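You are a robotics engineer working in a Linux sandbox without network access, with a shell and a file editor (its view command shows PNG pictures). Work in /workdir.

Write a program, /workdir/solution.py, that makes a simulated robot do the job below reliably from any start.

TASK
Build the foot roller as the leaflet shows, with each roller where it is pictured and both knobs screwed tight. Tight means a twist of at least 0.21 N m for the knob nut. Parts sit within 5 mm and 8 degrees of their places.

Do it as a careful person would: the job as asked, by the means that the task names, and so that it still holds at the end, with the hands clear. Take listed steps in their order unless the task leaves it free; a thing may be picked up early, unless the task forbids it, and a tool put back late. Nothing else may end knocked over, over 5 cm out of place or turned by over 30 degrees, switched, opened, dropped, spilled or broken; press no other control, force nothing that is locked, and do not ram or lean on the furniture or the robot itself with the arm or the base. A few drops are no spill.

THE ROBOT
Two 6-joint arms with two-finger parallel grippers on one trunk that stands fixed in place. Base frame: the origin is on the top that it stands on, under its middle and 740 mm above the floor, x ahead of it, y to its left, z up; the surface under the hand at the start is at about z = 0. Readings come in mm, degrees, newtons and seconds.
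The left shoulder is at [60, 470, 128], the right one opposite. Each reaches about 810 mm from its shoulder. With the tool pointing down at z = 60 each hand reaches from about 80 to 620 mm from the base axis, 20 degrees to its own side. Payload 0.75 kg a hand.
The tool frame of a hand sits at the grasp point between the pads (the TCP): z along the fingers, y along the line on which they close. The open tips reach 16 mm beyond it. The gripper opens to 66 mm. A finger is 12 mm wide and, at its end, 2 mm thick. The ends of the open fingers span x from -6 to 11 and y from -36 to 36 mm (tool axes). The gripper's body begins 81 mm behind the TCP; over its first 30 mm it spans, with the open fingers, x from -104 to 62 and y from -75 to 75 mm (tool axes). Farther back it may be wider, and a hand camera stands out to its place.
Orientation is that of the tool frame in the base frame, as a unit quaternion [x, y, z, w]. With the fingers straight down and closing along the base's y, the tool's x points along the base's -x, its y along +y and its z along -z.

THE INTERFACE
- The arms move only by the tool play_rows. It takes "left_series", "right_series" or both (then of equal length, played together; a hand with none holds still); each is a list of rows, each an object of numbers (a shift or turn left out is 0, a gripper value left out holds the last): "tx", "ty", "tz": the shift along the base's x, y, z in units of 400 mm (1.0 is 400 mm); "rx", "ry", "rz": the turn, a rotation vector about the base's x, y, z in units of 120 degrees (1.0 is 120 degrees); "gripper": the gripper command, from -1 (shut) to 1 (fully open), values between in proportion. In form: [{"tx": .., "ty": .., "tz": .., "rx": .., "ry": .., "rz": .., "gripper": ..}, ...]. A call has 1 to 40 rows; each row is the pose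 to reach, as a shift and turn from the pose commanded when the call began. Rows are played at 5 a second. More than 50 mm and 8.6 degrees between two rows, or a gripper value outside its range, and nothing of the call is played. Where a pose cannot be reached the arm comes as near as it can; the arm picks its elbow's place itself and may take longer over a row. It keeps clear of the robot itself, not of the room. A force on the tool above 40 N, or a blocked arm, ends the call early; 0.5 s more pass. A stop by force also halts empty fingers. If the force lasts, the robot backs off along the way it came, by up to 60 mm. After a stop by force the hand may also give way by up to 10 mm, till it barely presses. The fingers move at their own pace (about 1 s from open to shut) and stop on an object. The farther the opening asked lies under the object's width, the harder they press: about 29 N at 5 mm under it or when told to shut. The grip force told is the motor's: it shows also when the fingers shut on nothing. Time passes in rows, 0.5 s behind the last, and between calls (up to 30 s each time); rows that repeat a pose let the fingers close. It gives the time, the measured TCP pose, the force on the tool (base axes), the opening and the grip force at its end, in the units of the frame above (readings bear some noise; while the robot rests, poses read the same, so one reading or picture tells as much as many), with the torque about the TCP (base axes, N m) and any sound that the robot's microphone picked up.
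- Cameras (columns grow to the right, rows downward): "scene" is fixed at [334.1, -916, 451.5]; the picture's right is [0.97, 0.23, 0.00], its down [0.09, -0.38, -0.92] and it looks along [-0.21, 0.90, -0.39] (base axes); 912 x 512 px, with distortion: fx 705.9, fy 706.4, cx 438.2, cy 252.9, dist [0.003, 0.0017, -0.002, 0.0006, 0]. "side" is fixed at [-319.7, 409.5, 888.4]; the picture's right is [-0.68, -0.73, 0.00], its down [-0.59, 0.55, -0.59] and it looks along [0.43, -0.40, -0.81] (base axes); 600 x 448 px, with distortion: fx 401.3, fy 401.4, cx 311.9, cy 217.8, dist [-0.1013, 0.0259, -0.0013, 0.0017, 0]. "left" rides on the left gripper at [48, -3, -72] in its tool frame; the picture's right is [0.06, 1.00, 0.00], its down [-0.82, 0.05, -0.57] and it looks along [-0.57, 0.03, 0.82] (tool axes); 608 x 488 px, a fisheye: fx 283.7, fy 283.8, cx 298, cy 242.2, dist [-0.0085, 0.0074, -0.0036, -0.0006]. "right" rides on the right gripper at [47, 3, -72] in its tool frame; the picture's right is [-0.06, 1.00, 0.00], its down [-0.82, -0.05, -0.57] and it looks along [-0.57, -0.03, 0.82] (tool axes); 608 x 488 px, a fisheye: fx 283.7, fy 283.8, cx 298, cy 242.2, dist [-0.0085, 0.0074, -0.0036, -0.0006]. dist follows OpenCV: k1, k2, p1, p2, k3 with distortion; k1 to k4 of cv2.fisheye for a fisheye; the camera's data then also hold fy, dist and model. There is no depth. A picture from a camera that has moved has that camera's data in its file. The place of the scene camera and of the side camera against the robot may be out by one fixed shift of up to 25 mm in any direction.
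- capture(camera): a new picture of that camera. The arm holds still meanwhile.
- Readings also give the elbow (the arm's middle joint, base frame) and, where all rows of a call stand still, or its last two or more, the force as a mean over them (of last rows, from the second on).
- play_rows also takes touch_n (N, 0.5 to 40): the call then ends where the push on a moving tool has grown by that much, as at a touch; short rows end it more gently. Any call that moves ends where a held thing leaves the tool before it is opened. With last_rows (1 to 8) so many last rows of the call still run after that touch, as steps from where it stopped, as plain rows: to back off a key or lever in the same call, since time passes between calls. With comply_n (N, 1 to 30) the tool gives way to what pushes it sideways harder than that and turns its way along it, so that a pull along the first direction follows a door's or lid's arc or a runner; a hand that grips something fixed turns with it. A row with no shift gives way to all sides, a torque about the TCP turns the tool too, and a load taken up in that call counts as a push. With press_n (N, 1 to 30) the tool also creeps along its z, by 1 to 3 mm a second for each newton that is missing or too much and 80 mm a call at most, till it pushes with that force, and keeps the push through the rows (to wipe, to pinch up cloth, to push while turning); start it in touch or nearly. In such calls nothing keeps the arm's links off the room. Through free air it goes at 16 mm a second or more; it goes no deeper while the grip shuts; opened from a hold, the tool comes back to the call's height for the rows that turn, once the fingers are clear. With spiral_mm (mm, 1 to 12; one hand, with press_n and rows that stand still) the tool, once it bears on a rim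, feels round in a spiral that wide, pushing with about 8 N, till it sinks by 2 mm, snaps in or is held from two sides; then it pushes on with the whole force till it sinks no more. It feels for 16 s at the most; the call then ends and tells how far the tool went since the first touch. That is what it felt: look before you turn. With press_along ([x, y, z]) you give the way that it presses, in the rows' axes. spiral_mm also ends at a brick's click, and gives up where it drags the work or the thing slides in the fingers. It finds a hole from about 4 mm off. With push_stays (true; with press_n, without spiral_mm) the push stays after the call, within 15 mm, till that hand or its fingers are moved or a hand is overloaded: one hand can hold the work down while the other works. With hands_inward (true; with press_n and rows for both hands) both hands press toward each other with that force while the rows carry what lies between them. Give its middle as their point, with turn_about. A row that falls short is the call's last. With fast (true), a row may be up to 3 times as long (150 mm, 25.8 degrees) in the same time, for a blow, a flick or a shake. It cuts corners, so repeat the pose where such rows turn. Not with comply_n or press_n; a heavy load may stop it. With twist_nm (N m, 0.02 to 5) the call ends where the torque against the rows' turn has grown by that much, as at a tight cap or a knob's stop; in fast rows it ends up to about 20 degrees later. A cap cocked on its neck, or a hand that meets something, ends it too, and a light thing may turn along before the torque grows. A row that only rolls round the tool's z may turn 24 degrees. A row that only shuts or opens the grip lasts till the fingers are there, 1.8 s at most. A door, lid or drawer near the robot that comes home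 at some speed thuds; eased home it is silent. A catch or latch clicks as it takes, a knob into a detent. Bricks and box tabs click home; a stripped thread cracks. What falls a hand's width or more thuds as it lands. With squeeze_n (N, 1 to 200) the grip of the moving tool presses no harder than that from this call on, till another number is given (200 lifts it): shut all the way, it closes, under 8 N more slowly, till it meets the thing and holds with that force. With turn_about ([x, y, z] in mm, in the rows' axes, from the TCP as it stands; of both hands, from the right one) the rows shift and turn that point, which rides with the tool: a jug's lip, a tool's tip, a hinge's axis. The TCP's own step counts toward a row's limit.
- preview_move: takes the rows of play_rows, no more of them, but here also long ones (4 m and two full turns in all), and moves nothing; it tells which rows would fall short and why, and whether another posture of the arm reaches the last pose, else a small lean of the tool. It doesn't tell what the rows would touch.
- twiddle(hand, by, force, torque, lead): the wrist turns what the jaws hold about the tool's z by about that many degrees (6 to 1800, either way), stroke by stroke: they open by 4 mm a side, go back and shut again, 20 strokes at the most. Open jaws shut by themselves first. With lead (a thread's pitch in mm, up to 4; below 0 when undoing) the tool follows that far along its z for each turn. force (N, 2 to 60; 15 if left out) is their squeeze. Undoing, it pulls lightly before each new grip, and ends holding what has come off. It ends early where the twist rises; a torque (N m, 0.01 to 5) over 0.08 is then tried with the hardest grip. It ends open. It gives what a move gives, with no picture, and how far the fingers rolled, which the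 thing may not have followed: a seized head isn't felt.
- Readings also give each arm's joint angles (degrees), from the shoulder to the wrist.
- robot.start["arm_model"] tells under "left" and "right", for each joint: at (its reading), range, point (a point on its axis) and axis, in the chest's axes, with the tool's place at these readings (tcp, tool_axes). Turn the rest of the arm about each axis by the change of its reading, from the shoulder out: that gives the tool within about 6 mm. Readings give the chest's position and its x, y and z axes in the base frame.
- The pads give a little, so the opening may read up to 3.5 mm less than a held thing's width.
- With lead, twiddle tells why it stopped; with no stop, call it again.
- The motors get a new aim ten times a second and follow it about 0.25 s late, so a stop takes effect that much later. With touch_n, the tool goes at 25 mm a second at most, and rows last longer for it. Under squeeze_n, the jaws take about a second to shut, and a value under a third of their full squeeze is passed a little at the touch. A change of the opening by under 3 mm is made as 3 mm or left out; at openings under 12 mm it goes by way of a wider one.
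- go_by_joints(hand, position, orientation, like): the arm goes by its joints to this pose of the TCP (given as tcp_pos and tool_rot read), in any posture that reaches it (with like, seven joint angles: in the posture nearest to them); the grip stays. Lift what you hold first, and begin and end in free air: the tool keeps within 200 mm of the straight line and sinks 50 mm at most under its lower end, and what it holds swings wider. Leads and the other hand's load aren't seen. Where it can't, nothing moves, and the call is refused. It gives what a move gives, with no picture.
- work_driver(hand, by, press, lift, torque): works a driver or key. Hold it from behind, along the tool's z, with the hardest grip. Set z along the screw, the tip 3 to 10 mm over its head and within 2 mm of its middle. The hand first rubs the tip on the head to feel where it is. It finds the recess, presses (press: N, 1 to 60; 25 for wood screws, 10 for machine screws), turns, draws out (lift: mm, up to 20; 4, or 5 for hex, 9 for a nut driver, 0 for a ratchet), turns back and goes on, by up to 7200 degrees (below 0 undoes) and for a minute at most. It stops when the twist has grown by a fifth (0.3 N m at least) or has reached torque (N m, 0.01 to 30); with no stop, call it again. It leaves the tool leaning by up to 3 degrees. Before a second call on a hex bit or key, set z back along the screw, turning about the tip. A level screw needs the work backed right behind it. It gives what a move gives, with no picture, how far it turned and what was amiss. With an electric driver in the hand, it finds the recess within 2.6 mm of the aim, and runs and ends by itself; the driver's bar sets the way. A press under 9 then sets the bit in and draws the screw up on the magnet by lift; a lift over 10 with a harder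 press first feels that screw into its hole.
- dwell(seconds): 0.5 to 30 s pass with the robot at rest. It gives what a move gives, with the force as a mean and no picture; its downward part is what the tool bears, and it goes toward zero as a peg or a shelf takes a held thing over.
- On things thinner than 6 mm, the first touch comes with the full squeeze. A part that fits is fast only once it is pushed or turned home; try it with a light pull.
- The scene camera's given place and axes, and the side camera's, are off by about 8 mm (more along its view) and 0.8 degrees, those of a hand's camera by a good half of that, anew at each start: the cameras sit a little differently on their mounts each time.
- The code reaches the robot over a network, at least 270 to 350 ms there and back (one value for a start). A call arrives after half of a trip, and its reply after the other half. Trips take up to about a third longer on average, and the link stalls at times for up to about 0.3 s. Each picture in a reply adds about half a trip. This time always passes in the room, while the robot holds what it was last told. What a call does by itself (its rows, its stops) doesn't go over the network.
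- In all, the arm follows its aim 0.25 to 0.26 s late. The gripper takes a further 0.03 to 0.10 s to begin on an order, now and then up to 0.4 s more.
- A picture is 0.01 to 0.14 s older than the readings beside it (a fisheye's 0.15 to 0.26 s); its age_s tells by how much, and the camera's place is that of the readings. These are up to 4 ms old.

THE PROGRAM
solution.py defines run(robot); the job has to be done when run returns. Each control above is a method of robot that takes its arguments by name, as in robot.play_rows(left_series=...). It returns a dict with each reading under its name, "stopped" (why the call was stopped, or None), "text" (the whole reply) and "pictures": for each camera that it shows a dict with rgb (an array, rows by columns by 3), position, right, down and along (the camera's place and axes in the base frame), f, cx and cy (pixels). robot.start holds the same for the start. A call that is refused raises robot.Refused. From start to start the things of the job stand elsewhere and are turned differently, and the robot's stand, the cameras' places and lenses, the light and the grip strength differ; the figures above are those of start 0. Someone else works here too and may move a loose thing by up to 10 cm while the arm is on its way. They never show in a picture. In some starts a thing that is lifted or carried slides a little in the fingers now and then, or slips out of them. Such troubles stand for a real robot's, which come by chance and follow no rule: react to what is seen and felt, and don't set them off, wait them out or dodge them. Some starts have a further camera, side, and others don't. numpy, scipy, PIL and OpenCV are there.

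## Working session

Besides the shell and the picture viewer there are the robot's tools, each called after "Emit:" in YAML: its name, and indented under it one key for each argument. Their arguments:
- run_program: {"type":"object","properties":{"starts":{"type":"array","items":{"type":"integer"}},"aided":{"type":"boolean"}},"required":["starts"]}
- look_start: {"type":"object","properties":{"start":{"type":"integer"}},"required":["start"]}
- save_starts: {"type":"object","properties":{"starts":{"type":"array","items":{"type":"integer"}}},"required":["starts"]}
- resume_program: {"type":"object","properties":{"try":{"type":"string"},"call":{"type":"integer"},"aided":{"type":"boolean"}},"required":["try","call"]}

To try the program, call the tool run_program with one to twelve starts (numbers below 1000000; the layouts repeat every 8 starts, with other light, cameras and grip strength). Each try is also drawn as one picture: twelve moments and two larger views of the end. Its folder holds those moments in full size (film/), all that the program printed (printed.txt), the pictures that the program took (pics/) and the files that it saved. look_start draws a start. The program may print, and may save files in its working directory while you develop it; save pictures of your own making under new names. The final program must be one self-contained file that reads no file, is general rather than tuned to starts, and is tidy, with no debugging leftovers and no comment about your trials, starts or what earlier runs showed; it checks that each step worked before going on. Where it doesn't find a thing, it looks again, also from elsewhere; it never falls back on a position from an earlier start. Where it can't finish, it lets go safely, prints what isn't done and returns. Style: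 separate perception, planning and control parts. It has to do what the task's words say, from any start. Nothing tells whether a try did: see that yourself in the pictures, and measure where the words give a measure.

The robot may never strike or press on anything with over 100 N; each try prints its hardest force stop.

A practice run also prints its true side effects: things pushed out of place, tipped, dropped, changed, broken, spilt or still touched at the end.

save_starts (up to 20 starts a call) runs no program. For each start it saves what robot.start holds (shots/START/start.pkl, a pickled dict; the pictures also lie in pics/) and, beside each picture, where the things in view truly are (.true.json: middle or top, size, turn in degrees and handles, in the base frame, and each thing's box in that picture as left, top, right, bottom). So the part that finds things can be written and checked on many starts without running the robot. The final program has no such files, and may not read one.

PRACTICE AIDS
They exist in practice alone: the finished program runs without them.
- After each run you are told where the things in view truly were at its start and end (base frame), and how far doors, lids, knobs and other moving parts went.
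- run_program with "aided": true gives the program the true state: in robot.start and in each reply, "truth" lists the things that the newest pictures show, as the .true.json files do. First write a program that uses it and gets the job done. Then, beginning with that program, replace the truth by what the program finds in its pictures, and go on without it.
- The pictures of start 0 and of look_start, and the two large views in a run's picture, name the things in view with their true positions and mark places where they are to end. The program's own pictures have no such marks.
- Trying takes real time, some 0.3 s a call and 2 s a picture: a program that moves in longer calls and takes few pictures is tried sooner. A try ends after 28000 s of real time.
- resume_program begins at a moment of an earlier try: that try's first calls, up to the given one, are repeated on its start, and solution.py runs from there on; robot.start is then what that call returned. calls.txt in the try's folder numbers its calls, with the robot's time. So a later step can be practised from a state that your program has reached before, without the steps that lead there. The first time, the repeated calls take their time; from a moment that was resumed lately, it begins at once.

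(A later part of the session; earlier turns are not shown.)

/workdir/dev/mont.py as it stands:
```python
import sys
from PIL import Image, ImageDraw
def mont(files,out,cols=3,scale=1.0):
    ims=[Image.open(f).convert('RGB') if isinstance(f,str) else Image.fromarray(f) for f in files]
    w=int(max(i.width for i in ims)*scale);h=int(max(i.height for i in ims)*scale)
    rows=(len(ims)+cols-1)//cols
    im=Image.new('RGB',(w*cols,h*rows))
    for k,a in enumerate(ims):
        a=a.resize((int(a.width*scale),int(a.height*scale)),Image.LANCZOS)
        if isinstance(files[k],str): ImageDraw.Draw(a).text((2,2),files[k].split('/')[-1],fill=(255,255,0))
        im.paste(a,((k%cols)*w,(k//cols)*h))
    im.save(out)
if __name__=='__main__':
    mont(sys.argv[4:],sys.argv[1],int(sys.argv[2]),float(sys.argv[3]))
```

```bash
cd /workdir; cat src/h_plan.py src/m_arm.py
```

```text
# ======================================================================================
# Planning: clearance and routes
# ======================================================================================

FULL_OPENING = 66.0
LONGEST_SPAN = 594.0
ABOVE_ALL = STUD_TOP + 22

POLE_FOOT = Kind("pole", (Piece(54, 0, 48), Piece(40, 48, 105)))
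POLE_TUBE = Kind("pole", (Piece(27, 0, 700),))
ARM_BASE = Kind("base", (Piece(105, -30, 6), Piece(68, 0, 86), Piece(10, 0, 68, (-130, 0), (55, 42))))
TURRET = Solids([Thing(Kind("turret", (Piece(20, -45, 24, core=(2, 34)),)), np.eye(4))])
UPPER_LINK = Solids([Thing(Kind("link", (Piece(20, 0, 70, core=(0, 34)), Piece(18, 70, 300, core=(0, 6)))),
                           np.eye(4))])


class Trouble(Exception):
    """A step did not work as planned."""


def gripper_balls(opening):
    """Balls (x, y, z, radius) that fill the gripper, in tool axes."""
    rail = itertools.product((-15, 0, 15), np.linspace(-65, 65, 11), [-91], [11])
    bracket = itertools.product((-92, -74, -56, -38), (-10, 10), (-109, -123), [14])
    balls = [*rail, *bracket, (51, 0, -82, 16), *((0, 0, z, 40) for z in (-135, -165, -195, -215))]
    for z in (14.5, 10, 4, -3, -11, -20, -29, -38, -50, -62, -74):
        half, thick = (np.interp(-z, (-16, 40, 50), sizes) for sizes in ((6, 21, 24), (2, 19, 44)))
        radius = min(thick / 2, 10)
        for x in np.linspace(radius - half, half - radius, 3):
            for y in np.linspace(radius, thick - radius, 3 if thick > 20 else 1):
                balls += [(x, side * (opening / 2 + y), z, radius) for side in (-1, 1)]
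    return np.array(balls, float)


def skin_balls(kind):
    """Small balls over the surface of a thing, in its own axes."""
    balls = []
    for piece in kind.pieces:
        ring = piece.points[piece.corners:2 * piece.corners, :2]
        ring = np.r_[ring, ring[:1]]
        run = np.r_[0, np.cumsum(norm(np.diff(ring, axis=0), axis=1))]
        for stop in np.arange(0, run[-1], 9):
            for z in np.linspace(piece.low, piece.high, int((piece.high - piece.low) / 14) + 2):
                balls.append([*(np.interp(stop, run, c) for c in ring.T), z, 0.5])
    return np.array(balls)


class Room:
    """The room that one hand has among the things, with what it holds."""

    def __init__(self, kinematics, things, opening, load=None, grip=None):
        self.kinematics = kinematics
        self.balls = gripper_balls(opening)
        if load is not None:
            skin = skin_balls(load)
            self.balls = np.r_[self.balls, np.c_[apply(grip, skin[:, :3]), skin[:, 3]]]
        x, y, _ = kinematics.shoulder
        self.solids = Solids([*things, Thing(ARM_BASE, shift(x, y, 0)), Thing(ARM_BASE, shift(x, -y, 0)),
                              Thing(POLE_FOOT, np.eye(4)), Thing(POLE_TUBE, shift(0, 0, 90) @ turn(1, -20))])

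    def span(self, q):
        return norm(self.kinematics.frames(q)[4][:3, 3] - self.kinematics.shoulder)

    def joints(self, pose):
        """Joint angles for a pose that is well within reach, else None."""
        q = self.kinematics.joints(pose, 2)
        if q is None or q[4] < 14 or np.any((q < JOINT_LOW + 3) | (q > JOINT_HIGH - 3)):
            return None
        return q if self.span(q) < LONGEST_SPAN else None

    def gap(self, q):
        """The least distance between the hand and anything else."""
        if q is None:
            return -np.inf
        frames = self.kinematics.frames(q)
        points = apply(frames[6] @ inv(self.kinematics.true_mount), self.balls[:, :3])
        distance = np.min([self.solids.distance(points), 3 * points[:, 2] - 2 * self.balls[:, 3],
                           TURRET.distance(apply(inv(frames[1]), points)),
                           UPPER_LINK.distance(apply(inv(frames[1] @ turn(1, q[1])), points))], axis=0)
        return (distance - self.balls[:, 3]).min()

    def gap_at(self, pose):
        return self.gap(self.joints(pose))

    def highest(self, pose, rise):
        """The pose raised by so much, or by as much of it as the arm's reach and room allow."""
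        least = min(self.gap_at(pose), 3.0)
        for height in np.r_[np.arange(10, rise, 10), rise]:
            if self.joints(raised(pose, height)) is None or self.gap_at(raised(pose, height)) < least - 1:
                return raised(pose, max(height - 10, 0))
        return raised(pose, rise)

    def lifted(self, q, rise):
        """A posture that much higher, with the fingers leaning outward as far as reach demands."""
        pose = raised(self.kinematics.tool(q), rise)
        for lean in (0, 12, 24, 36):
            high = self.joints(moved(pose, np.r_[0, 0, 0, -lean * turn(2, q[0])[:3, 1]]))
            if high is not None:
                return high
        return None

    def route(self, start, goal, margin=16.0):
        """Postures from start to goal, with room all along the straight ways between them."""
        weights = np.array([7.0, 7.0, 6.0, 3.5, 3.5, 1.5])
        ends = [(q, min(self.gap(q), margin) - 1.5) for q in (start, goal)]

        def roomy(q):
            return self.gap(q) > min(margin, *(gap + 0.15 * norm((q - end) * weights) for end, gap in ends))

        def passable(a, b):
            return all(roomy(q) for q in np.linspace(a, b, int(norm((a - b) * weights) / 14) + 2))

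        if passable(start, goal):
            return [start, goal]
        chance = np.random.default_rng(0)
        nodes = [self.lifted(q, rise) for q in np.linspace(start, goal, 4) for rise in (25, 60, 110, 170)]
        nodes += [self.lifted(q + chance.normal(size=6) * 70 / weights, chance.uniform(0, 150))
                  for q in np.linspace(start, goal, 40)]
        nodes = np.array([start, goal] + [q for q in nodes if q is not None and roomy(q)])
        costs = norm((nodes[:, None] - nodes) * weights, axis=2) + 40
        costs[0, 1] = np.inf
        for _ in range(150):
            before = dijkstra(costs, indices=0, return_predecessors=True)[1]
            if before[1] < 0:
                break
            way = [1]
            while way[0]:
                way.insert(0, before[way[0]])
            barred = next(((a, b) for a, b in zip(way, way[1:]) if not passable(nodes[a], nodes[b])), None)
            if barred is None:
                return list(nodes[way])
            costs[barred] = np.inf
        raise Trouble("there is no free way for the hand")


# ======================================================================================
# Planning: how to take a part and how to bring it to its place
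# ======================================================================================


@dataclass(frozen=True)
class Handling:
    """How a kind of part is held and brought in.  Heights are those of its foot over the frame's."""

    hold: float      # height of the TCP over the part's foot
    leans: tuple     # how far the fingers may lean against the part's axis, the best first
    opening: float
    mouth: float     # height at which the part meets what it goes into or onto
    hover: tuple     # where the camera sees past it: ahead, aside and above the mouth


ROLLER_LEANS = (12, 0, 22, 32, -10)
HANDLING = {AXLE: Handling(112, (15, 5, 25, 35, -8), 34, BOARD_TOP, (0, 0, 45)),
            RIBBED: Handling(21, ROLLER_LEANS, 54, SOCKET_FLOOR + AXLE.height, (26, 0, 42)),
            KNOBBED: Handling(21, ROLLER_LEANS, 54, SOCKET_FLOOR + AXLE.height, (26, 0, 42)),
            LONG: Handling(44, ROLLER_LEANS, 54, SOCKET_FLOOR + AXLE.height, (26, 0, 42)),
            CHEEK: Handling(20, (0, 10, 20, 30), FULL_OPENING, STUD_TOP, (30, 85, 35)),
            NUT: Handling(21, (0,), 46, STUD_TOP, (22, 0, 16))}
YAWS = np.arange(0.0, 360.0, 15.0)


@dataclass
class Place:
    """Where a part belongs, in the frame's axes."""

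    name: str
    kind: Kind
    foot: tuple
    part: Thing = None
    done: bool = False

    def pose(self, frame, height, spin=0.0):
        return frame.pose @ standing(*self.foot[:2], spin, height)


def leaflet_places():
    """All places, in the leaflet's order."""
    sides = ("left", "middle", "right")
    places = [Place(f"{side} axle", AXLE, (*at, SOCKET_FLOOR)) for side, at in zip(sides, SOCKETS)][::-1]
    heights = [BOARD_TOP] * 3
    for number, step in enumerate(ROLLER_STEPS, 3):
        for axle, kind in step:
            places.append(Place(f"{kind.name} of step {number}", kind, (*SOCKETS[axle], heights[axle])))
            heights[axle] += kind.height
    places.append(Place(CHEEK.name, CHEEK, (0, 0, SHOULDER)))
    return places + [Place(f"{side} knob nut", NUT, (*at, SHOULDER + BOARD_TOP))
                     for side, at in zip(sides[::2], STUDS)]


@dataclass
class Choice:
    """A way to do something, and how awkward it is."""

    cost: float = np.inf
    pose: np.ndarray = None
    hand: str = None
    thing: Thing = None
    spin: float = 0.0
    height: float = 0.0
    opening: float = 0.0


def cheapest(choices):
    return min(choices, key=lambda choice: choice.cost, default=Choice())


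def strain(room, poses):
    """How awkward these tool poses are; infinite if one is out of reach or lacks room."""
    postures = [room.joints(pose) for pose in poses]
    if any(q is None for q in postures) or np.ptp([q[5] for q in postures]) > 90:
        return np.inf
    gap, span = min(room.gap(q) for q in postures), max(room.span(q) for q in postures)
    if gap < 1.5:
        return np.inf
    return (max(11 - gap, 0) / 3) ** 2 + (max(span - 530, 0) / 35) ** 2 + (postures[0][5] / 110) ** 2


def grip_for(kind, lean):
    """Pose of an upright part in the tool's axes."""
    return inv(pointing_down((0, 0, HANDLING[kind].hold), 0, lean))


def choose_grasp(kinematics, things, thing, grip, spins):
    """The best turn of the hand about an upright thing's axis, and the opening to come with."""
    choices = []
    wide = HANDLING[thing.kind].opening
    for opening in (wide, wide - 7):
        room = Room(kinematics, [other for other in things if other is not thing], opening)
        for spin in spins:
            pose = thing.pose @ turn(2, spin) @ inv(grip)
            cost = strain(room, [raised(pose, height) for height in (0, 20, 50, 90)]) + (wide - opening) / 4
            choices.append(Choice(cost, pose, thing=thing, spin=spin, opening=opening))
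        if cheapest(choices).cost < 2:
            break
    return cheapest(choices)


def hover_pose(room, tool, kind):
    """From the tool's pose at the mouth, the pose from which the camera sees the place."""
    ahead, aside, above = HANDLING[kind].hover
    across = unit(tool[:3, 1] * (1, 1, 0))
    poses = [shift(*(ahead * np.cross(across, UP) + side * aside * across + above * UP)) @ tool
             for side in ((-1, 1) if aside else (0,))]
    return min(poses, key=lambda pose: strain(room, [pose])) if aside else poses[0]


def choose_delivery(kinematics, things, frame, place, grip):
    """The best turn of a held part about its place's axis, and how far down the hand can take it."""
    room = Room(kinematics, things, place.kind.width + 9)
    mouth, seat = HANDLING[place.kind].mouth, place.foot[2]
    choices = []
    for spin in (0.0,) if place.kind is CHEEK else YAWS:
        tool = place.pose(frame, mouth, spin) @ inv(grip)
        lowest = mouth - 24 if place.kind in ROLLERS else seat
        cost = strain(room, [raised(tool, lowest - mouth), tool, hover_pose(room, tool, place.kind)])
        while cost < np.inf and lowest > seat + 2 and room.gap_at(raised(tool, lowest - 8 - mouth)) > 8:
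            lowest = max(lowest - 8, seat + 2)
        choices.append(Choice(cost + (lowest - seat) / 25, tool, spin=spin, height=lowest))
    return cheapest(choices)


def choose_fetch(kinematics, scene, place):
    """The best hand, part and grasp for filling a place."""
    kind, leans = place.kind, HANDLING[place.kind].leans
    best = Choice()
    for lean, hand, flip in itertools.product(leans, HANDS, (0, 180) if kind is CHEEK else (0,)):
        cost, grip = ((lean - leans[0]) / 12) ** 2, grip_for(kind, lean) @ turn(2, flip)
        parts = [thing for thing in scene.unused(kind) if thing.axis[2] > 0.95
                 and norm(thing.foot - kinematics[hand].shoulder) < 720]
        if cost > best.cost or not parts:
            continue
        cost += choose_delivery(kinematics[hand], scene.things, scene.frame, place, grip).cost
        spins = {CHEEK: (0.0,), NUT: np.arange(30.0, 360.0, 60.0)}.get(kind, YAWS)
        for thing in parts:
            if cost < best.cost - 0.2:
                grasp = choose_grasp(kinematics[hand], scene.things, thing, grip, spins)
                best = cheapest([best, replace(grasp, cost=cost + grasp.cost, hand=hand)])
    return best


# Views of the table: distance and bearing from the shoulder, height, and the tool's yaw, lean and roll.
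SURVEY = ((260, 10, 270, 40, -5, 0), (320, 35, 255, -50, 0, 10), (330, 55, 255, 100, 0, 0),
          (420, 58, 260, 60, 10, 0), (480, 72, 255, 10, 25, 0), (400, 80, 255, -50, 0, -5),
          (380, 66, 260, -110, 0, 0), (300, 92, 270, -45, 5, -10), (190, 100, 255, 30, -5, 10),
          (200, 62, 280, 0, -15, -8), (260, 70, 255, 0, 30, 0), (330, 62, 320, 0, 10, 0))
AT_REST = (260, 10, 275, 0, 0, 0)


def survey_pose(kinematics, distance, bearing, z, yaw, lean, roll):
    inward = -np.sign(kinematics.shoulder[1])
    spot = kinematics.shoulder[:2] + distance * turn(2, inward * bearing)[:2, 0]
    return pointing_down((*spot, z), inward * (bearing + yaw), lean, inward * roll)


# ======================================================================================
# Control: one arm
# ======================================================================================


class Slipped(Trouble):
    """The held part has left the fingers."""


class Arm:
    """Moves a hand to true poses, allowing for the joints' sag and friction."""

    def __init__(self, robot, hand, kinematics):
        self.robot, self.hand, self.kinematics = robot, hand, kinematics
        self.load = self.grip = None
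        self.take_readings(robot.start)
        self.forget_aim()

    def take_readings(self, reply):
        self.reply = reply
        self.q = self.kinematics.read_joints(stated_tool(reply, self.hand))
        self.opening = reply[self.hand + "_opening"]
        self.force = np.array(reply.get(self.hand + "_mean force", reply[self.hand + "_force"]))
        if self.load is not None:
            self.load.pose = self.pose @ self.grip

    def forget_aim(self):
        self.aim = self.q - self._sag_and_friction(self.q)[0]

    @property
    def pose(self):
        return self.kinematics.tool(self.q)

    @property
    def pushing(self):
        return norm(self.force) > 11

    @staticmethod
    def _sag_and_friction(q):
        """How far each joint hangs from its aim, and how far friction lets it trail either way."""
        slope = np.radians(q[1] + q[2] - 90)
        load = (0.64 * np.sin(np.radians(q[1] + 11.3)) + 0.39 * np.cos(slope)
                + 0.07 * np.cos(slope + np.radians(q[4])))
        return (np.array([0, 0.17 + 1.77 * load, 0.27, 0, 0.08, 0]),
                np.array([0.17, 0.54 + 0.8 * abs(load), 0.36, 0.15, 0.2, 0.18]))

    def play(self, aims, opening=None, **options):
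        start = self.kinematics.read_tool(self.aim)
        rows = []
        for aim in aims:
            step = difference(start, self.kinematics.read_tool(aim)) / np.repeat([400, 120], 3)
            rows.append(dict(zip(("tx", "ty", "tz", "rx", "ry", "rz"), map(float, step))))
            if opening is not None:
                rows[-1]["gripper"] = float(np.clip(2 * opening / FULL_OPENING - 1, -1, 1))
        self.take_readings(self.robot.play_rows(**{self.hand + "_series": rows}, **options))
        self.aim = np.array(aims[-1])
        if self.reply["stopped"]:
            self.forget_aim()
        if self.load is not None and self.opening < self.load.kind.width - 7:
            raise Slipped(f"the {self.load.kind.name} slipped out of the fingers")

    def follow(self, path, lead=0, rest=1, touching=False):
        """Play joint angles, one set a row.  In free air, learn from where the joints come to rest."""
        sag, friction = self._sag_and_friction(self.q)
        before = last = self.q
        slack = (self.aim - self.q + sag) / friction
        aims = []
        for q in path:
            slack = np.clip(slack + (q - last) / 0.03, -1, 1)
            if not aims:
                aims += [last - sag + friction * slack * 0.9] * lead
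            sag, friction = self._sag_and_friction(q)
            aims.append(q - sag + friction * slack)
            last = q
        aims += aims[-1:] * rest
        for k in range(0, len(aims), 40):
            self.play(aims[k:k + 40])
            if self.reply["stopped"]:
                reason = self.reply["stopped"]
                self.play([self.aim] * 3)
                raise Trouble(f"the {self.hand} arm was stopped: {reason}")
        if not touching and not self.pushing:
            sag, friction = self._sag_and_friction(self.q)
            slid = (np.abs(self.q - before) > 0.12) & (np.abs(slack) == 1)
            self.aim += 0.7 * slid * (self.q - last)
            self.aim = np.clip(self.aim, self.q - sag - friction - 0.2, self.q - sag + friction + 0.2)

    @staticmethod
    def _eased(length):
        """Shares of a way that is so many full steps long, easing in and out."""
        count = int(np.ceil(1.4 * max(length, 1)))
        shares = np.arange(1, count + 1) / count
        return shares - 0.4 * np.sin(2 * np.pi * shares) / (2 * np.pi)

    def move(self, goal, step=25.0, **options):
        """Go along a straight line, by at most one step a row."""
        start = self.pose
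        way = difference(start, goal)
        shares = self._eased(max(norm(way[:3]) / step, norm(way[3:]) / 5.0))
        path = [self.kinematics.joints(moved(start, way * share)) for share in shares]
        if any(q is None for q in path):
            raise Trouble("the way is out of reach")
        self.follow(path, **options)

    def travel(self, route):
        """Go through these postures, joint by joint in proportion."""
        fine = np.concatenate([np.linspace(a, b, 25) for a, b in zip(route, route[1:])])
        poses = [self.kinematics.read_tool(q) for q in fine]
        ways = np.array([difference(a, b) for a, b in zip(poses, poses[1:])])
        run = np.r_[0, np.cumsum(np.maximum(norm(ways[:, :3], axis=1) / 32, norm(ways[:, 3:], axis=1) / 6))]
        stops = self._eased(run[-1]) * run[-1]
        self.follow(np.array([np.interp(stops, run, joint) for joint in fine.T]).T, rest=2)

    def settle(self, goal, point=(0, 0, 0), across=0.7, height=1.5, tilt=0.9, spin=3.0, tries=6):
        """Bring a point of the tool to where the goal pose has it, moving as few joints as will do."""
        limits = np.array([across, across, height, tilt, tilt, spin])
        for attempt in range(tries + 1):
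            spot = apply(self.pose, point)
            miss = np.r_[apply(goal, point) - spot, difference(self.pose, goal)[3:]] / limits
            if max(norm(miss[:2]), abs(miss[2]), norm(miss[3:5]), abs(miss[5])) < 1:
                return True
            if attempt == tries or self.pushing:
                return False
            self.follow([self.q + self._best_step(self.kinematics.jacobian(self.q, spot) / limits[:, None], miss)])

    @staticmethod
    def _best_step(slopes, miss):
        """Joints stick and slip, so each either stays or makes a step that is worth its scatter."""
        best, best_cost = np.zeros(6), np.inf
        for chosen in itertools.product((False, True), repeat=6):
            if any(chosen):
                part = slopes[:, chosen]
                step = np.linalg.lstsq(part, miss, rcond=None)[0]
                step = np.sign(step) * np.clip(np.abs(step), 0.2, 3.0)
                cost = np.sum((part @ step - miss) ** 2) + np.sum((0.1 * part) ** 2)
                if cost < best_cost:
                    best, best_cost = np.zeros(6), cost
                    best[list(chosen)] = step
        return best

    def set_opening(self, opening):
        self.play([self.aim] * 2, opening)

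    def look(self):
        picture = self.robot.capture(camera=self.hand)["pictures"][self.hand]
        view = View(picture, self.hand, self.kinematics, self.opening)
        self.q = view.q
        if self.load is not None:
            self.load.pose = self.pose @ self.grip
        return view
```

```bash
cd /workdir; cat src/p_job.py dev/wrap.py dev/build.py dev/ed.py dev/S.py
```

```text
# ======================================================================================
# Control: handling the parts
# ======================================================================================


class Hands:
    """Looks for parts, picks them up and puts them down, with one arm at work at a time."""

    def __init__(self, robot):
        self.kinematics = {hand: make_kinematics(robot.start, hand) for hand in HANDS}
        self.arms = {hand: Arm(robot, hand, self.kinematics[hand]) for hand in HANDS}
        self.arm = self.arms[HANDS[0]]
        self.scene = Scene()

    def room(self, without=(), loaded=True):
        arm = self.arm
        things = [thing for thing in self.scene.things if thing not in without]
        load = arm.load.kind if loaded and arm.load else None
        return Room(arm.kinematics, things, arm.opening, load, arm.grip)

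    def go(self, pose):
        room = self.room()
        goal = room.joints(pose)
        if goal is None:
            raise Trouble("a pose is out of reach")
        self.arm.travel(room.route(self.arm.q, goal))

    def rise(self, height, step=20.0):
        """Go straight up, as far as reach allows."""
        arm, room = self.arm, self.room()
        for way in np.arange(height, 2, -8):
            q = arm.kinematics.joints(raised(arm.pose, way))
            if q is not None and room.span(q) < LONGEST_SPAN + 5 and q[4] < JOINT_HIGH[4] - 2:
                arm.move(raised(arm.pose, way), step, lead=1)
                return

    def park(self):
        self.go(survey_pose(self.arm.kinematics, *AT_REST))

    def use(self, hand):
        if self.arm.hand != hand:
            self.park()
            self.arm = self.arms[hand]

    def survey(self):
        """Picture the table from many sides, calibrate the arms from that and find the things."""
        calibration, views = Calibration(self.kinematics), []

        def visit(arm, *spot):
            arm.travel([arm.q, arm.kinematics.joints(survey_pose(arm.kinematics, *spot))])

        for arm in self.arms.values():
            arm.travel([arm.q, arm.q - (0, max(285 - arm.pose[2, 3], 5) / 7, 0, 0, 0, 0)])
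            visit(arm, *AT_REST)
        for variation in ((0, 0, 0, 0, 0, 0), (-20, -8, 15, 25, 4, 0), (10, -15, 5, -25, 8, 0)):
            for arm in self.arms.values():
                for spot in SURVEY:
                    visit(arm, *np.add(spot, variation))
                    views.append(arm.look())
                    calibration.add(views[-1])
                visit(arm, *AT_REST)
            if calibration.solve():
                self.scene = Scene()
                self.scene.take_stock(views[-2 * len(SURVEY):], fallen=False)
                if not +self.scene.missing:
                    return
        if not self.scene.all_of(FRAME):
            raise Trouble("the frame was not found")

    def search(self, near):
        """Look for what is missing, first around where it was, then all over the table."""
        spots = [(hand, survey_pose(self.kinematics[hand], *spot)) for hand in HANDS for spot in SURVEY]
        spots.sort(key=lambda spot: norm(spot[1][:2, 3] - near[:2]))
        for group in (spots[:4], spots[:12], spots):
            views = []
            for hand, pose in sorted(group, key=lambda spot: (spot[0] != self.arm.hand, abs(spot[1][1, 3]))):
                self.use(hand)
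                if self.arm.opening < FULL_OPENING - 4:
                    self.arm.set_opening(FULL_OPENING)
                self.go(pose)
                views.append(self.arm.look())
            self.scene.review(views)
            if not +self.scene.missing:
                return

    def sight(self, thing, first):
        """Look at a part that is to be picked up; it must still be about where it was."""
        before, view = thing.pose, self.arm.look()
        if first:
            self.scene.review([view])
        seen = thing in self.scene.things and self.scene.track(thing.carrier or thing, [view])
        if thing.carrier:
            seen = self.scene.track_axle(thing, [view])
        if not seen:
            if thing in self.scene.things and not thing.carrier:
                self.scene.lose(thing)
            raise Trouble(f"the {thing.kind.name} is not where it was")
        if norm(difference(before, thing.pose)[:3]) > 10:
            raise Trouble(f"the {thing.kind.name} has been moved")

    def pick(self, grasp):
        self.use(grasp.hand)
        arm, thing = self.arm, grasp.thing
        grip = inv(grasp.pose) @ thing.pose
        arm.set_opening(grasp.opening)
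        self.go(self.room([thing]).highest(grasp.pose, max(200 - grasp.pose[2, 3], 85)))
        self.sight(thing, first=True)
        crown = max(apply(thing.pose, piece.points)[:, 2].max() for piece in thing.kind.pieces)
        over = crown + 30 - grasp.pose[2, 3]
        arm.move(raised(thing.pose @ inv(grip), over), rest=2)
        self.sight(thing, first=False)
        pose = thing.pose @ inv(grip)
        arm.settle(raised(pose, over), across=1.6, height=5, tilt=1.2, spin=1.5, tries=3)
        arm.move(raised(pose, 1.5), 9, lead=1)
        arm.settle(pose, across=1.3, height=1.8, tilt=1.2, spin=1.5, tries=4)
        miss = apply(inv(arm.pose), pose[:3, 3])
        if norm(miss) < 7:
            arm.set_opening(0)
        if abs(arm.opening - thing.kind.width) > 4.5:
            arm.set_opening(grasp.opening)
            self.rise(over + 20)
            raise Trouble(f"the {thing.kind.name} was not gripped")
        self.scene.things.remove(thing)
        thing.carrier = None
        arm.load, arm.grip = thing, shift(miss[0], 0, miss[2]) @ grip
        self.rise(32, 6)
        self.rise(ABOVE_ALL - thing.foot[2])
        self.check_grip(arm.look())

    def check_grip(self, view):
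        arm = self.arm
        seen = self.scene.track_held(arm.load, view)
        arm.grip = inv(view.tool) @ arm.load.pose
        return seen

    def release(self):
        """Let go of the held part and lift the fingers off it."""
        arm, thing = self.arm, self.arm.load
        arm.follow([arm.q], touching=True)
        arm.load = None
        arm.set_opening(thing.kind.width + 10)
        self.scene.things.append(thing)
        self.rise(max(thing.top[2] + 22 - arm.pose[2, 3], 15), 8)
        return thing

    def note_slip(self):
        thing, self.arm.load = self.arm.load, None
        self.scene.missing[thing.kind] += 1
        self.search(thing.foot)


# ======================================================================================
# Control: the assembly
# ======================================================================================


class Builder(Hands):
    """Fills the leaflet's places one by one."""

    def __init__(self, robot):
        super().__init__(robot)
        self.robot = robot
        self.places = leaflet_places()

    def axle_of(self, place):
        return next(p.part for p in self.places if p.kind is AXLE and p.foot[:2] == place.foot[:2])

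    def level(self):
        """Height of the held part's foot over the frame's."""
        return self.arm.load.foot[2] - self.scene.frame.foot[2]

    def target(self, place, spin, height):
        """The tool's pose that has the held part in line with its place, at this height."""
        pose = place.pose(self.scene.frame, height, spin)
        if place.kind in ROLLERS:
            axle = self.axle_of(place)
            pose[:3, 3] = axle.foot + axle.axis * (height - SOCKET_FLOOR)
        return pose @ inv(self.arm.grip)

    def approach(self, place):
        """Carry the held part to where the camera sees its place, and measure both."""
        arm, scene = self.arm, self.scene
        for _ in range(4):
            delivery = choose_delivery(arm.kinematics, scene.things, scene.frame, place, arm.grip)
            if delivery.pose is None:
                raise Trouble(f"the place of the {place.name} cannot be reached with this grip")
            room = self.room()
            hover = hover_pose(room, delivery.pose, place.kind)
            if place.kind is AXLE and norm(hover[:2, 3] - arm.pose[:2, 3]) > 15:
                self.go(room.highest(hover, 115))
                if not self.measure_frame(arm.look(), 10):
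                    continue
                arm.move(hover, 18, rest=2)
            else:
                self.go(hover)
            view = arm.look()
            if not self.measure_frame(view, 10):
                continue
            if place.kind in ROLLERS:
                scene.track_axle(self.axle_of(place), [view])
            tool = self.target(place, delivery.spin, HANDLING[place.kind].mouth)
            if norm(difference(tool, delivery.pose)) < 9:
                return delivery
        raise Trouble("the frame was not seen clearly")

    def measure_frame(self, view, leeway):
        """Measure the held part and the frame; True if the frame is about where it was."""
        frame, before = self.scene.frame, self.scene.frame.pose
        load = [self.arm.load] if self.arm.load else []
        if load:
            self.check_grip(view)
        self.scene.things += load
        seen = self.scene.track(frame, [view]) or self.scene.relocate(frame, [view])
        self.scene.things = [thing for thing in self.scene.things if thing not in load]
        return seen and norm(difference(before, frame.pose)) < leeway

    def line_up(self, place, spin):
        """Bring the held part just over the mouth of its place."""
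        arm, height = self.arm, HANDLING[place.kind].mouth + 7
        if place.kind is not AXLE:
            arm.move(self.target(place, spin, max(self.level() - 15, height + 5)), 15)
        for _ in range(4):
            goal = self.target(place, spin, height)
            if norm(difference(arm.pose, goal)) > 4:
                arm.move(goal, 8)
            arm.settle(goal, arm.grip[:3, 3], height=2, spin=0.35 if place.kind is CHEEK else 3)
            if arm.pushing:
                self.rise(15, 6)
            self.check_grip(arm.look())
            miss = (self.target(place, spin, height) @ arm.grip)[:3, 3] - arm.load.foot
            if norm(miss[:2]) < 1.3 and abs(miss[2]) < 4:
                return

    def insert(self, place):
        """Bring the held part down into or onto its place; it is still held afterward."""
        arm, mouth = self.arm, HANDLING[place.kind].mouth
        for _ in range(4):
            delivery = self.approach(place)
            self.line_up(place, delivery.spin)
            arm.move(self.target(place, delivery.spin, mouth - 13), 3, lead=1, touching=True)
            if self.level() < mouth - 6:
                arm.move(self.target(place, delivery.spin, delivery.height), 6, touching=True)
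                self.check_grip(arm.look())
                if self.level() < mouth - 8:
                    return
            arm.follow([arm.q], touching=True)
            self.rise(mouth + 25 - self.level(), 6)
        raise Trouble(f"the {place.name} does not go into place")

    def screw(self, place):
        arm = self.arm
        delivery = self.approach(place)
        self.line_up(place, delivery.spin)
        arm.move(self.target(place, delivery.spin, STUD_TOP - 6), 2.5, lead=1, touching=True)
        arm.look()
        arm.load = None
        for _ in range(5):
            arm.take_readings(self.robot.twiddle(hand=arm.hand, by=1800, force=15, torque=0.35, lead=1.0))
            arm.forget_aim()
            arm.look()
        raise SystemExit

    def fill(self, place):
        if self.arm.load is None:
            if not self.scene.unused(place.kind):
                self.search(self.arm.pose[:3, 3])
            grasp = choose_fetch(self.kinematics, self.scene, place)
            if grasp.pose is None:
                raise Trouble(f"no {place.kind.name} can be fetched")
            self.pick(grasp)
        if place.kind is NUT:
            self.screw(place)
        else:
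            self.insert(place)
        place.part = self.release()
        place.part.pose, place.part.carrier = place.pose(self.scene.frame, place.foot[2]), self.scene.frame
        self.rise(205 - self.arm.pose[2, 3])
        view = self.arm.look()
        self.measure_frame(view, 10)
        if place.kind is AXLE:
            self.scene.track_axle(place.part, [view])
        place.done = True

    def build(self):
        self.survey()
        for place in self.places:
            for attempt in range(4):
                try:
                    self.fill(place)
                    break
                except Slipped as trouble:
                    print(trouble)
                    self.note_slip()
                except Trouble as trouble:
                    print(trouble)
            else:
                return


def run(robot):
    Builder(robot).build()
import pickle,time,functools,traceback
np.set_printoptions(precision=1,suppress=True,linewidth=200,floatmode='fixed')
OUT=open('out.txt','w'); G={'n':0,'t':0,'truth':None,'B':None}; FITS=[]; STATES={}; MOVES=[]
def say(*a): print(f"#{G['n']} {G['t']:.0f}s",*a,file=OUT,flush=True)
class Proxy:
    def __init__(s,r): s.r=r; s.start=r.start; s.Refused=r.Refused
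    def __getattr__(s,k):
        f=getattr(s.r,k)
        def g(**a):
            G['n']+=1; x=f(**a); G['t']=x.get('time_s',G['t']); G['truth']=x.get('truth') or G['truth']
            extra=[l for l in x['text'].split('\n') if l and not l.startswith(('time_s','left_','right_','chest','left joints','right joints'))]
            if k!='capture' and (extra or x.get('stopped')): say('   ',k,'|'.join(extra)[:400])
            if k=='twiddle': say('    tw',a,x[a['hand']+'_torque'],x[a['hand']+'_force'],x[a['hand']+'_tcp_pos'],x[a['hand']+'_opening'])
            return x
        return g
def vec(p): return np.r_[p[:3,3],heading(p[:3,0]),angle_between(p[:3,2],UP)]
def terr(t):
    c=[x for x in G['truth'] or [] if x['name'].endswith(t.kind.name)]
    if not c: return ''
    x=min(c,key=lambda x:norm(x['centre']-t.middle)); return f"err{t.middle-x['centre']} ttilt {x['tilt']} tyaw {x['yaw']:.0f}"
def hook(cls,name,after=None,before=None):
    f=getattr(cls,name)
    @functools.wraps(f)
    def g(s,*a,**k):
        b=before(s,*a,**k) if before else None
        r=f(s,*a,**k)
        if after: after(s,r,b,*a,**k)
        return r
    setattr(cls,name,g)
_fit=fit
def fit(*a,**k):
    r=_fit(*a,**k); G['fit']=r; G.setdefault('fits',[]).append(r); return r
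def dump(sc): return [(t.kind.name,t.pose,t.carrier.kind.name if t.carrier else None) for t in sc.things]
def rec(tag):
    def before(s,t,vs,*a,**k): G['fits']=[]; return t.pose,dump(s)
    def after(s,r,b,t,vs,*a,**k):
        vs=vs if isinstance(vs,list) else [vs]; f=next((x for x in G['fits'] if np.allclose(x.pose,t.pose)),max(G['fits'],key=lambda x:x.support,default=Fit(t.pose)))
        FITS.append(dict(tag=tag,n=G['n'],kind=t.kind.name,before=b[0],scene=b[1],pose=t.pose,views=[(v.n,v.hand,v.opening) for v in vs],ok=r,support=f.support,truth=G['truth']))
        say('  ',tag,t.kind.name,'ok' if r else 'FAIL',f'{f.support:.2f}/{f.count}',vec(t.pose),'d',difference(b[0],t.pose)[:3],terr(t))
    return dict(before=before,after=after)
for n in('track','track_axle','track_held','relocate'): hook(Scene,n,**rec(n))
hook(Scene,'lose',before=lambda s,t:say('  LOSE',t.kind.name,vec(t.pose)))
hook(Scene,'take_stock',before=lambda s,*a,**k:len(s.things),after=lambda s,r,b,*a,**k:say('  stock',[(t.kind.name,vec(t.pose),terr(t)) for t in s.things[b:]] if b else len(s.things),'missing',[k.name for k in +s.missing]))
def _look(s,v,b): v.n=G['n']; G.setdefault('views',{})[v.n]=(v.hand,v.opening)
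hook(Arm,'look',after=_look)
def _settle(s,r,b,goal,point=(0,0,0),**k): say('   settle',r,G['n']-b,apply(goal,point)-apply(s.pose,point),difference(s.pose,goal)[3:],'F',s.force)
hook(Arm,'settle',before=lambda s,*a,**k:G['n'],after=_settle)
def _move(s,r,b,goal,*a,**k):
    if k.get('touching') or s.pushing: say('   move miss',difference(goal,s.pose),'F',s.force,'foot',s.load.foot if s.load else '', 'PUSH' if s.pushing and not k.get('touching') else '')
hook(Arm,'move',after=_move)
hook(Arm,'play',before=lambda s,*a,**k:(s.q.copy(),s.aim.copy()),after=lambda s,r,b,aims,*a,**k:MOVES.append((G['n'],s.hand,b[0],b[1],np.array(aims),s.q.copy(),s.force,s.load.kind.name if s.load else None,s.opening,G['t'])))
hook(Arm,'set_opening',after=lambda s,r,b,o,**k:o==0 and say('   grip',s.opening))
hook(Hands,'pick',before=lambda s,g,*a,**k:say(' pick',g.thing.kind.name,g.hand,vec(g.pose),f'cost {g.cost:.1f}'))
def _fill(s,p):
    say('FILL',p.name)
    STATES[G['n']]=dict(things=dump(s.scene),done=[p.done for p in s.places],hand=s.arm.hand,aim={h:a.aim.copy() for h,a in s.arms.items()},missing=[k.name for k in s.scene.missing.elements()],load=s.arm.load and (s.arm.load.kind.name,s.arm.grip))
hook(Builder,'fill',before=_fill)
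_ti=Trouble.__init__
def _t(s,*a): say('TROUBLE',*a); _ti(s,*a)
Trouble.__init__=_t
hook(Builder,'__init__',before=lambda s,r:G.__setitem__('B',s))
_run=run
def run(robot):
    try: _run(Proxy(robot)); say('END',sum(p.done for p in G['B'].places),'cpu',round(time.process_time()))
    except SystemExit: pass
    except BaseException: say('CRASH',traceback.format_exc()); raise
    finally:
        K=G['B'].kinematics
        pickle.dump(dict(err={h:K[h].errors for h in HANDS},mount={h:K[h].mount for h in HANDS},sh={h:K[h].shoulder for h in HANDS},fits=FITS,states=STATES,moves=MOVES,views=G.get('views')),open('cal.pkl','wb'))
import glob,sys,os
def source(extra=None,upto='z'):
    s=''.join(open(f).read() for f in sorted(glob.glob('/workdir/src/*.py')) if os.path.basename(f)[0]<=upto)
    return s+('\n\n'+open(extra).read() if extra else '')
if __name__=='__main__':
    s=source(*sys.argv[1:]).rstrip()+'\n'; compile(s,'s','exec'); open('/workdir/solution.py','w').write(s)
import glob
def ed(key,*pairs):
    f=glob.glob(f'/workdir/src/*{key}*.py'); assert len(f)==1,f
    s=open(f[0]).read()
    for a,b in zip(pairs[::2],pairs[1::2]):
        assert s.count(a)==1,(s.count(a),a); s=s.replace(a,b)
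    open(f[0],'w').write(s)
import os
os.environ['OMP_NUM_THREADS']=os.environ['OPENBLAS_NUM_THREADS']='1'
import build,pickle,json,time,sys,glob
_f=f'/tmp/_sol{os.getpid()%4}.py'
open(_f,'w').write(build.source())
exec(compile(build.source(),_f,'exec'))
from mont import mont
np.set_printoptions(precision=2,suppress=True,linewidth=200)
cv2.setNumThreads(1)
def load_pic(f):
    p=json.load(open(f[:-4]+'.json')); p['rgb']=cv2.imread(f)[...,::-1].copy(); return p
def kin(st):
    start=pickle.load(open(f'/workdir/shots/{st}/start.pkl','rb')); K={h:make_kinematics(start,h) for h in HANDS}
    for h,e in pickle.load(open(f'/workdir/dev/err{st}.pkl','rb')).items(): K[h].set_errors(e)
    return K
def load_view(f,K,opening=66):
    h='left' if 'left' in f else 'right'; return View(load_pic(f),h,K[h],opening)
def rect(v,o,ex,ey,w,h,px=450,tick=5,title=''):
    s=px/w; a,b=np.meshgrid(np.arange(int(w*s))/s-w/2,h/2-np.arange(int(h*s))/s)
    u=v.project(np.array(o)+a[...,None]*ex+b[...,None]*ey).astype(np.float32)
    im=cv2.remap(v.rgb,u[...,0],u[...,1],cv2.INTER_CUBIC); g=im.copy()
    for t in np.arange(-int(w/2/tick),int(w/2/tick)+1)*tick:
        x=int(round((t+w/2)*s)); cv2.line(g,(x,0),(x,im.shape[0]),(255,0,255) if t==0 else (0,0,255))
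        for i in(g,im): cv2.putText(i,str(t),(x-8,10),0,.35,(255,255,0))
    for t in np.arange(-int(h/2/tick),int(h/2/tick)+1)*tick:
        y=int(round((h/2-t)*s)); cv2.line(g,(0,y),(im.shape[1],y),(255,0,255) if t==0 else (0,0,255))
        for i in(g,im): cv2.putText(i,str(t),(0,y+4),0,.35,(255,255,0))
    im=cv2.addWeighted(im,.75,g,.25,0); cv2.putText(im,title,(30,30),0,.5,(255,255,255)); return im
def top(v,o,w,h=None,yaw=0,**k):
    T=turn(2,yaw); return rect(v,o,T[:3,0],T[:3,1],w,h or w,**k)
def side(v,o,w,h=None,**k):
    return rect(v,o,unit(np.cross(np.array(o)-v.eye,UP)),UP,w,h or w,**k)
def survey(d):
    c=pickle.load(open(d+'/cal.pkl','rb')); K={h:Kinematics(c['sh'][h],c['mount'][h]) for h in HANDS}
    for h in HANDS: K[h].set_errors(c['err'][h])
    V=[load_view(f,K) for f in sorted(glob.glob(d+'/pics/*.png')) if '/000_' not in f][:24]
    return K,V,c
RUNS=[f'/workdir/runs/009_start{s}' for s in (0,2,3,12,13,14,15)]
def truths(st):
    th={}
    for f in glob.glob(f'/workdir/shots/{st%8}/pics/*.true.json'):
        for t in json.load(open(f))['things']: th[(t['name'],tuple(t['centre']))]=t
    return list(th.values())
KIND={k.name:k for k in (AXLE,NUT,RIBBED,KNOBBED,LONG,CHEEK)}; KIND['roller frame']=FRAME
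def draw(v,things,others=(),px=380,pad=12,at=None,rad=None,title=''):
    E=[Edges(t,v,Solids([o for o in others if o is not t]) if [o for o in others if o is not t] else None,np.eye(4),np.zeros(6),0) for t in things]
    E=[e for e in E if e.count]
    U=np.concatenate([e.pixels for e in E]) if E else np.array([[60.,0],[548,488]])
    c=(U.max(0)+U.min(0))/2 if at is None else v.project(at); r=rad or (U.max(0)-U.min(0)).max()/2+pad; s=px/(2*r)
    M=np.array([[s,0,px/2-s*c[0]],[0,s,px/2-s*c[1]]]); im=cv2.warpAffine(v.rgb,M,(px,px),flags=cv2.INTER_CUBIC)
    for e in E:
        g=(e.worth*np.exp(-.25*(e.places/e.blur[:,None])**2)).max(1)
        for u,k in zip(e.pixels,g): cv2.circle(im,((u-c)*s+px/2).round().astype(int),1,(0,0,255) if k>.35 else (255,0,0),-1)
    cv2.putText(im,title,(3,12),0,.42,(0,0,0),3); cv2.putText(im,title,(3,12),0,.42,(255,255,0)); return im
def vec(p): return np.r_[p[:3,3],heading(p[:3,0]),angle_between(p[:3,2],UP)]
def near_views(V,p,n):
    V=[v for v in V if sample(v.free,v.project(p)[None])[0]]
    return sorted(V,key=lambda v:norm(v.eye-p))[:n]
```

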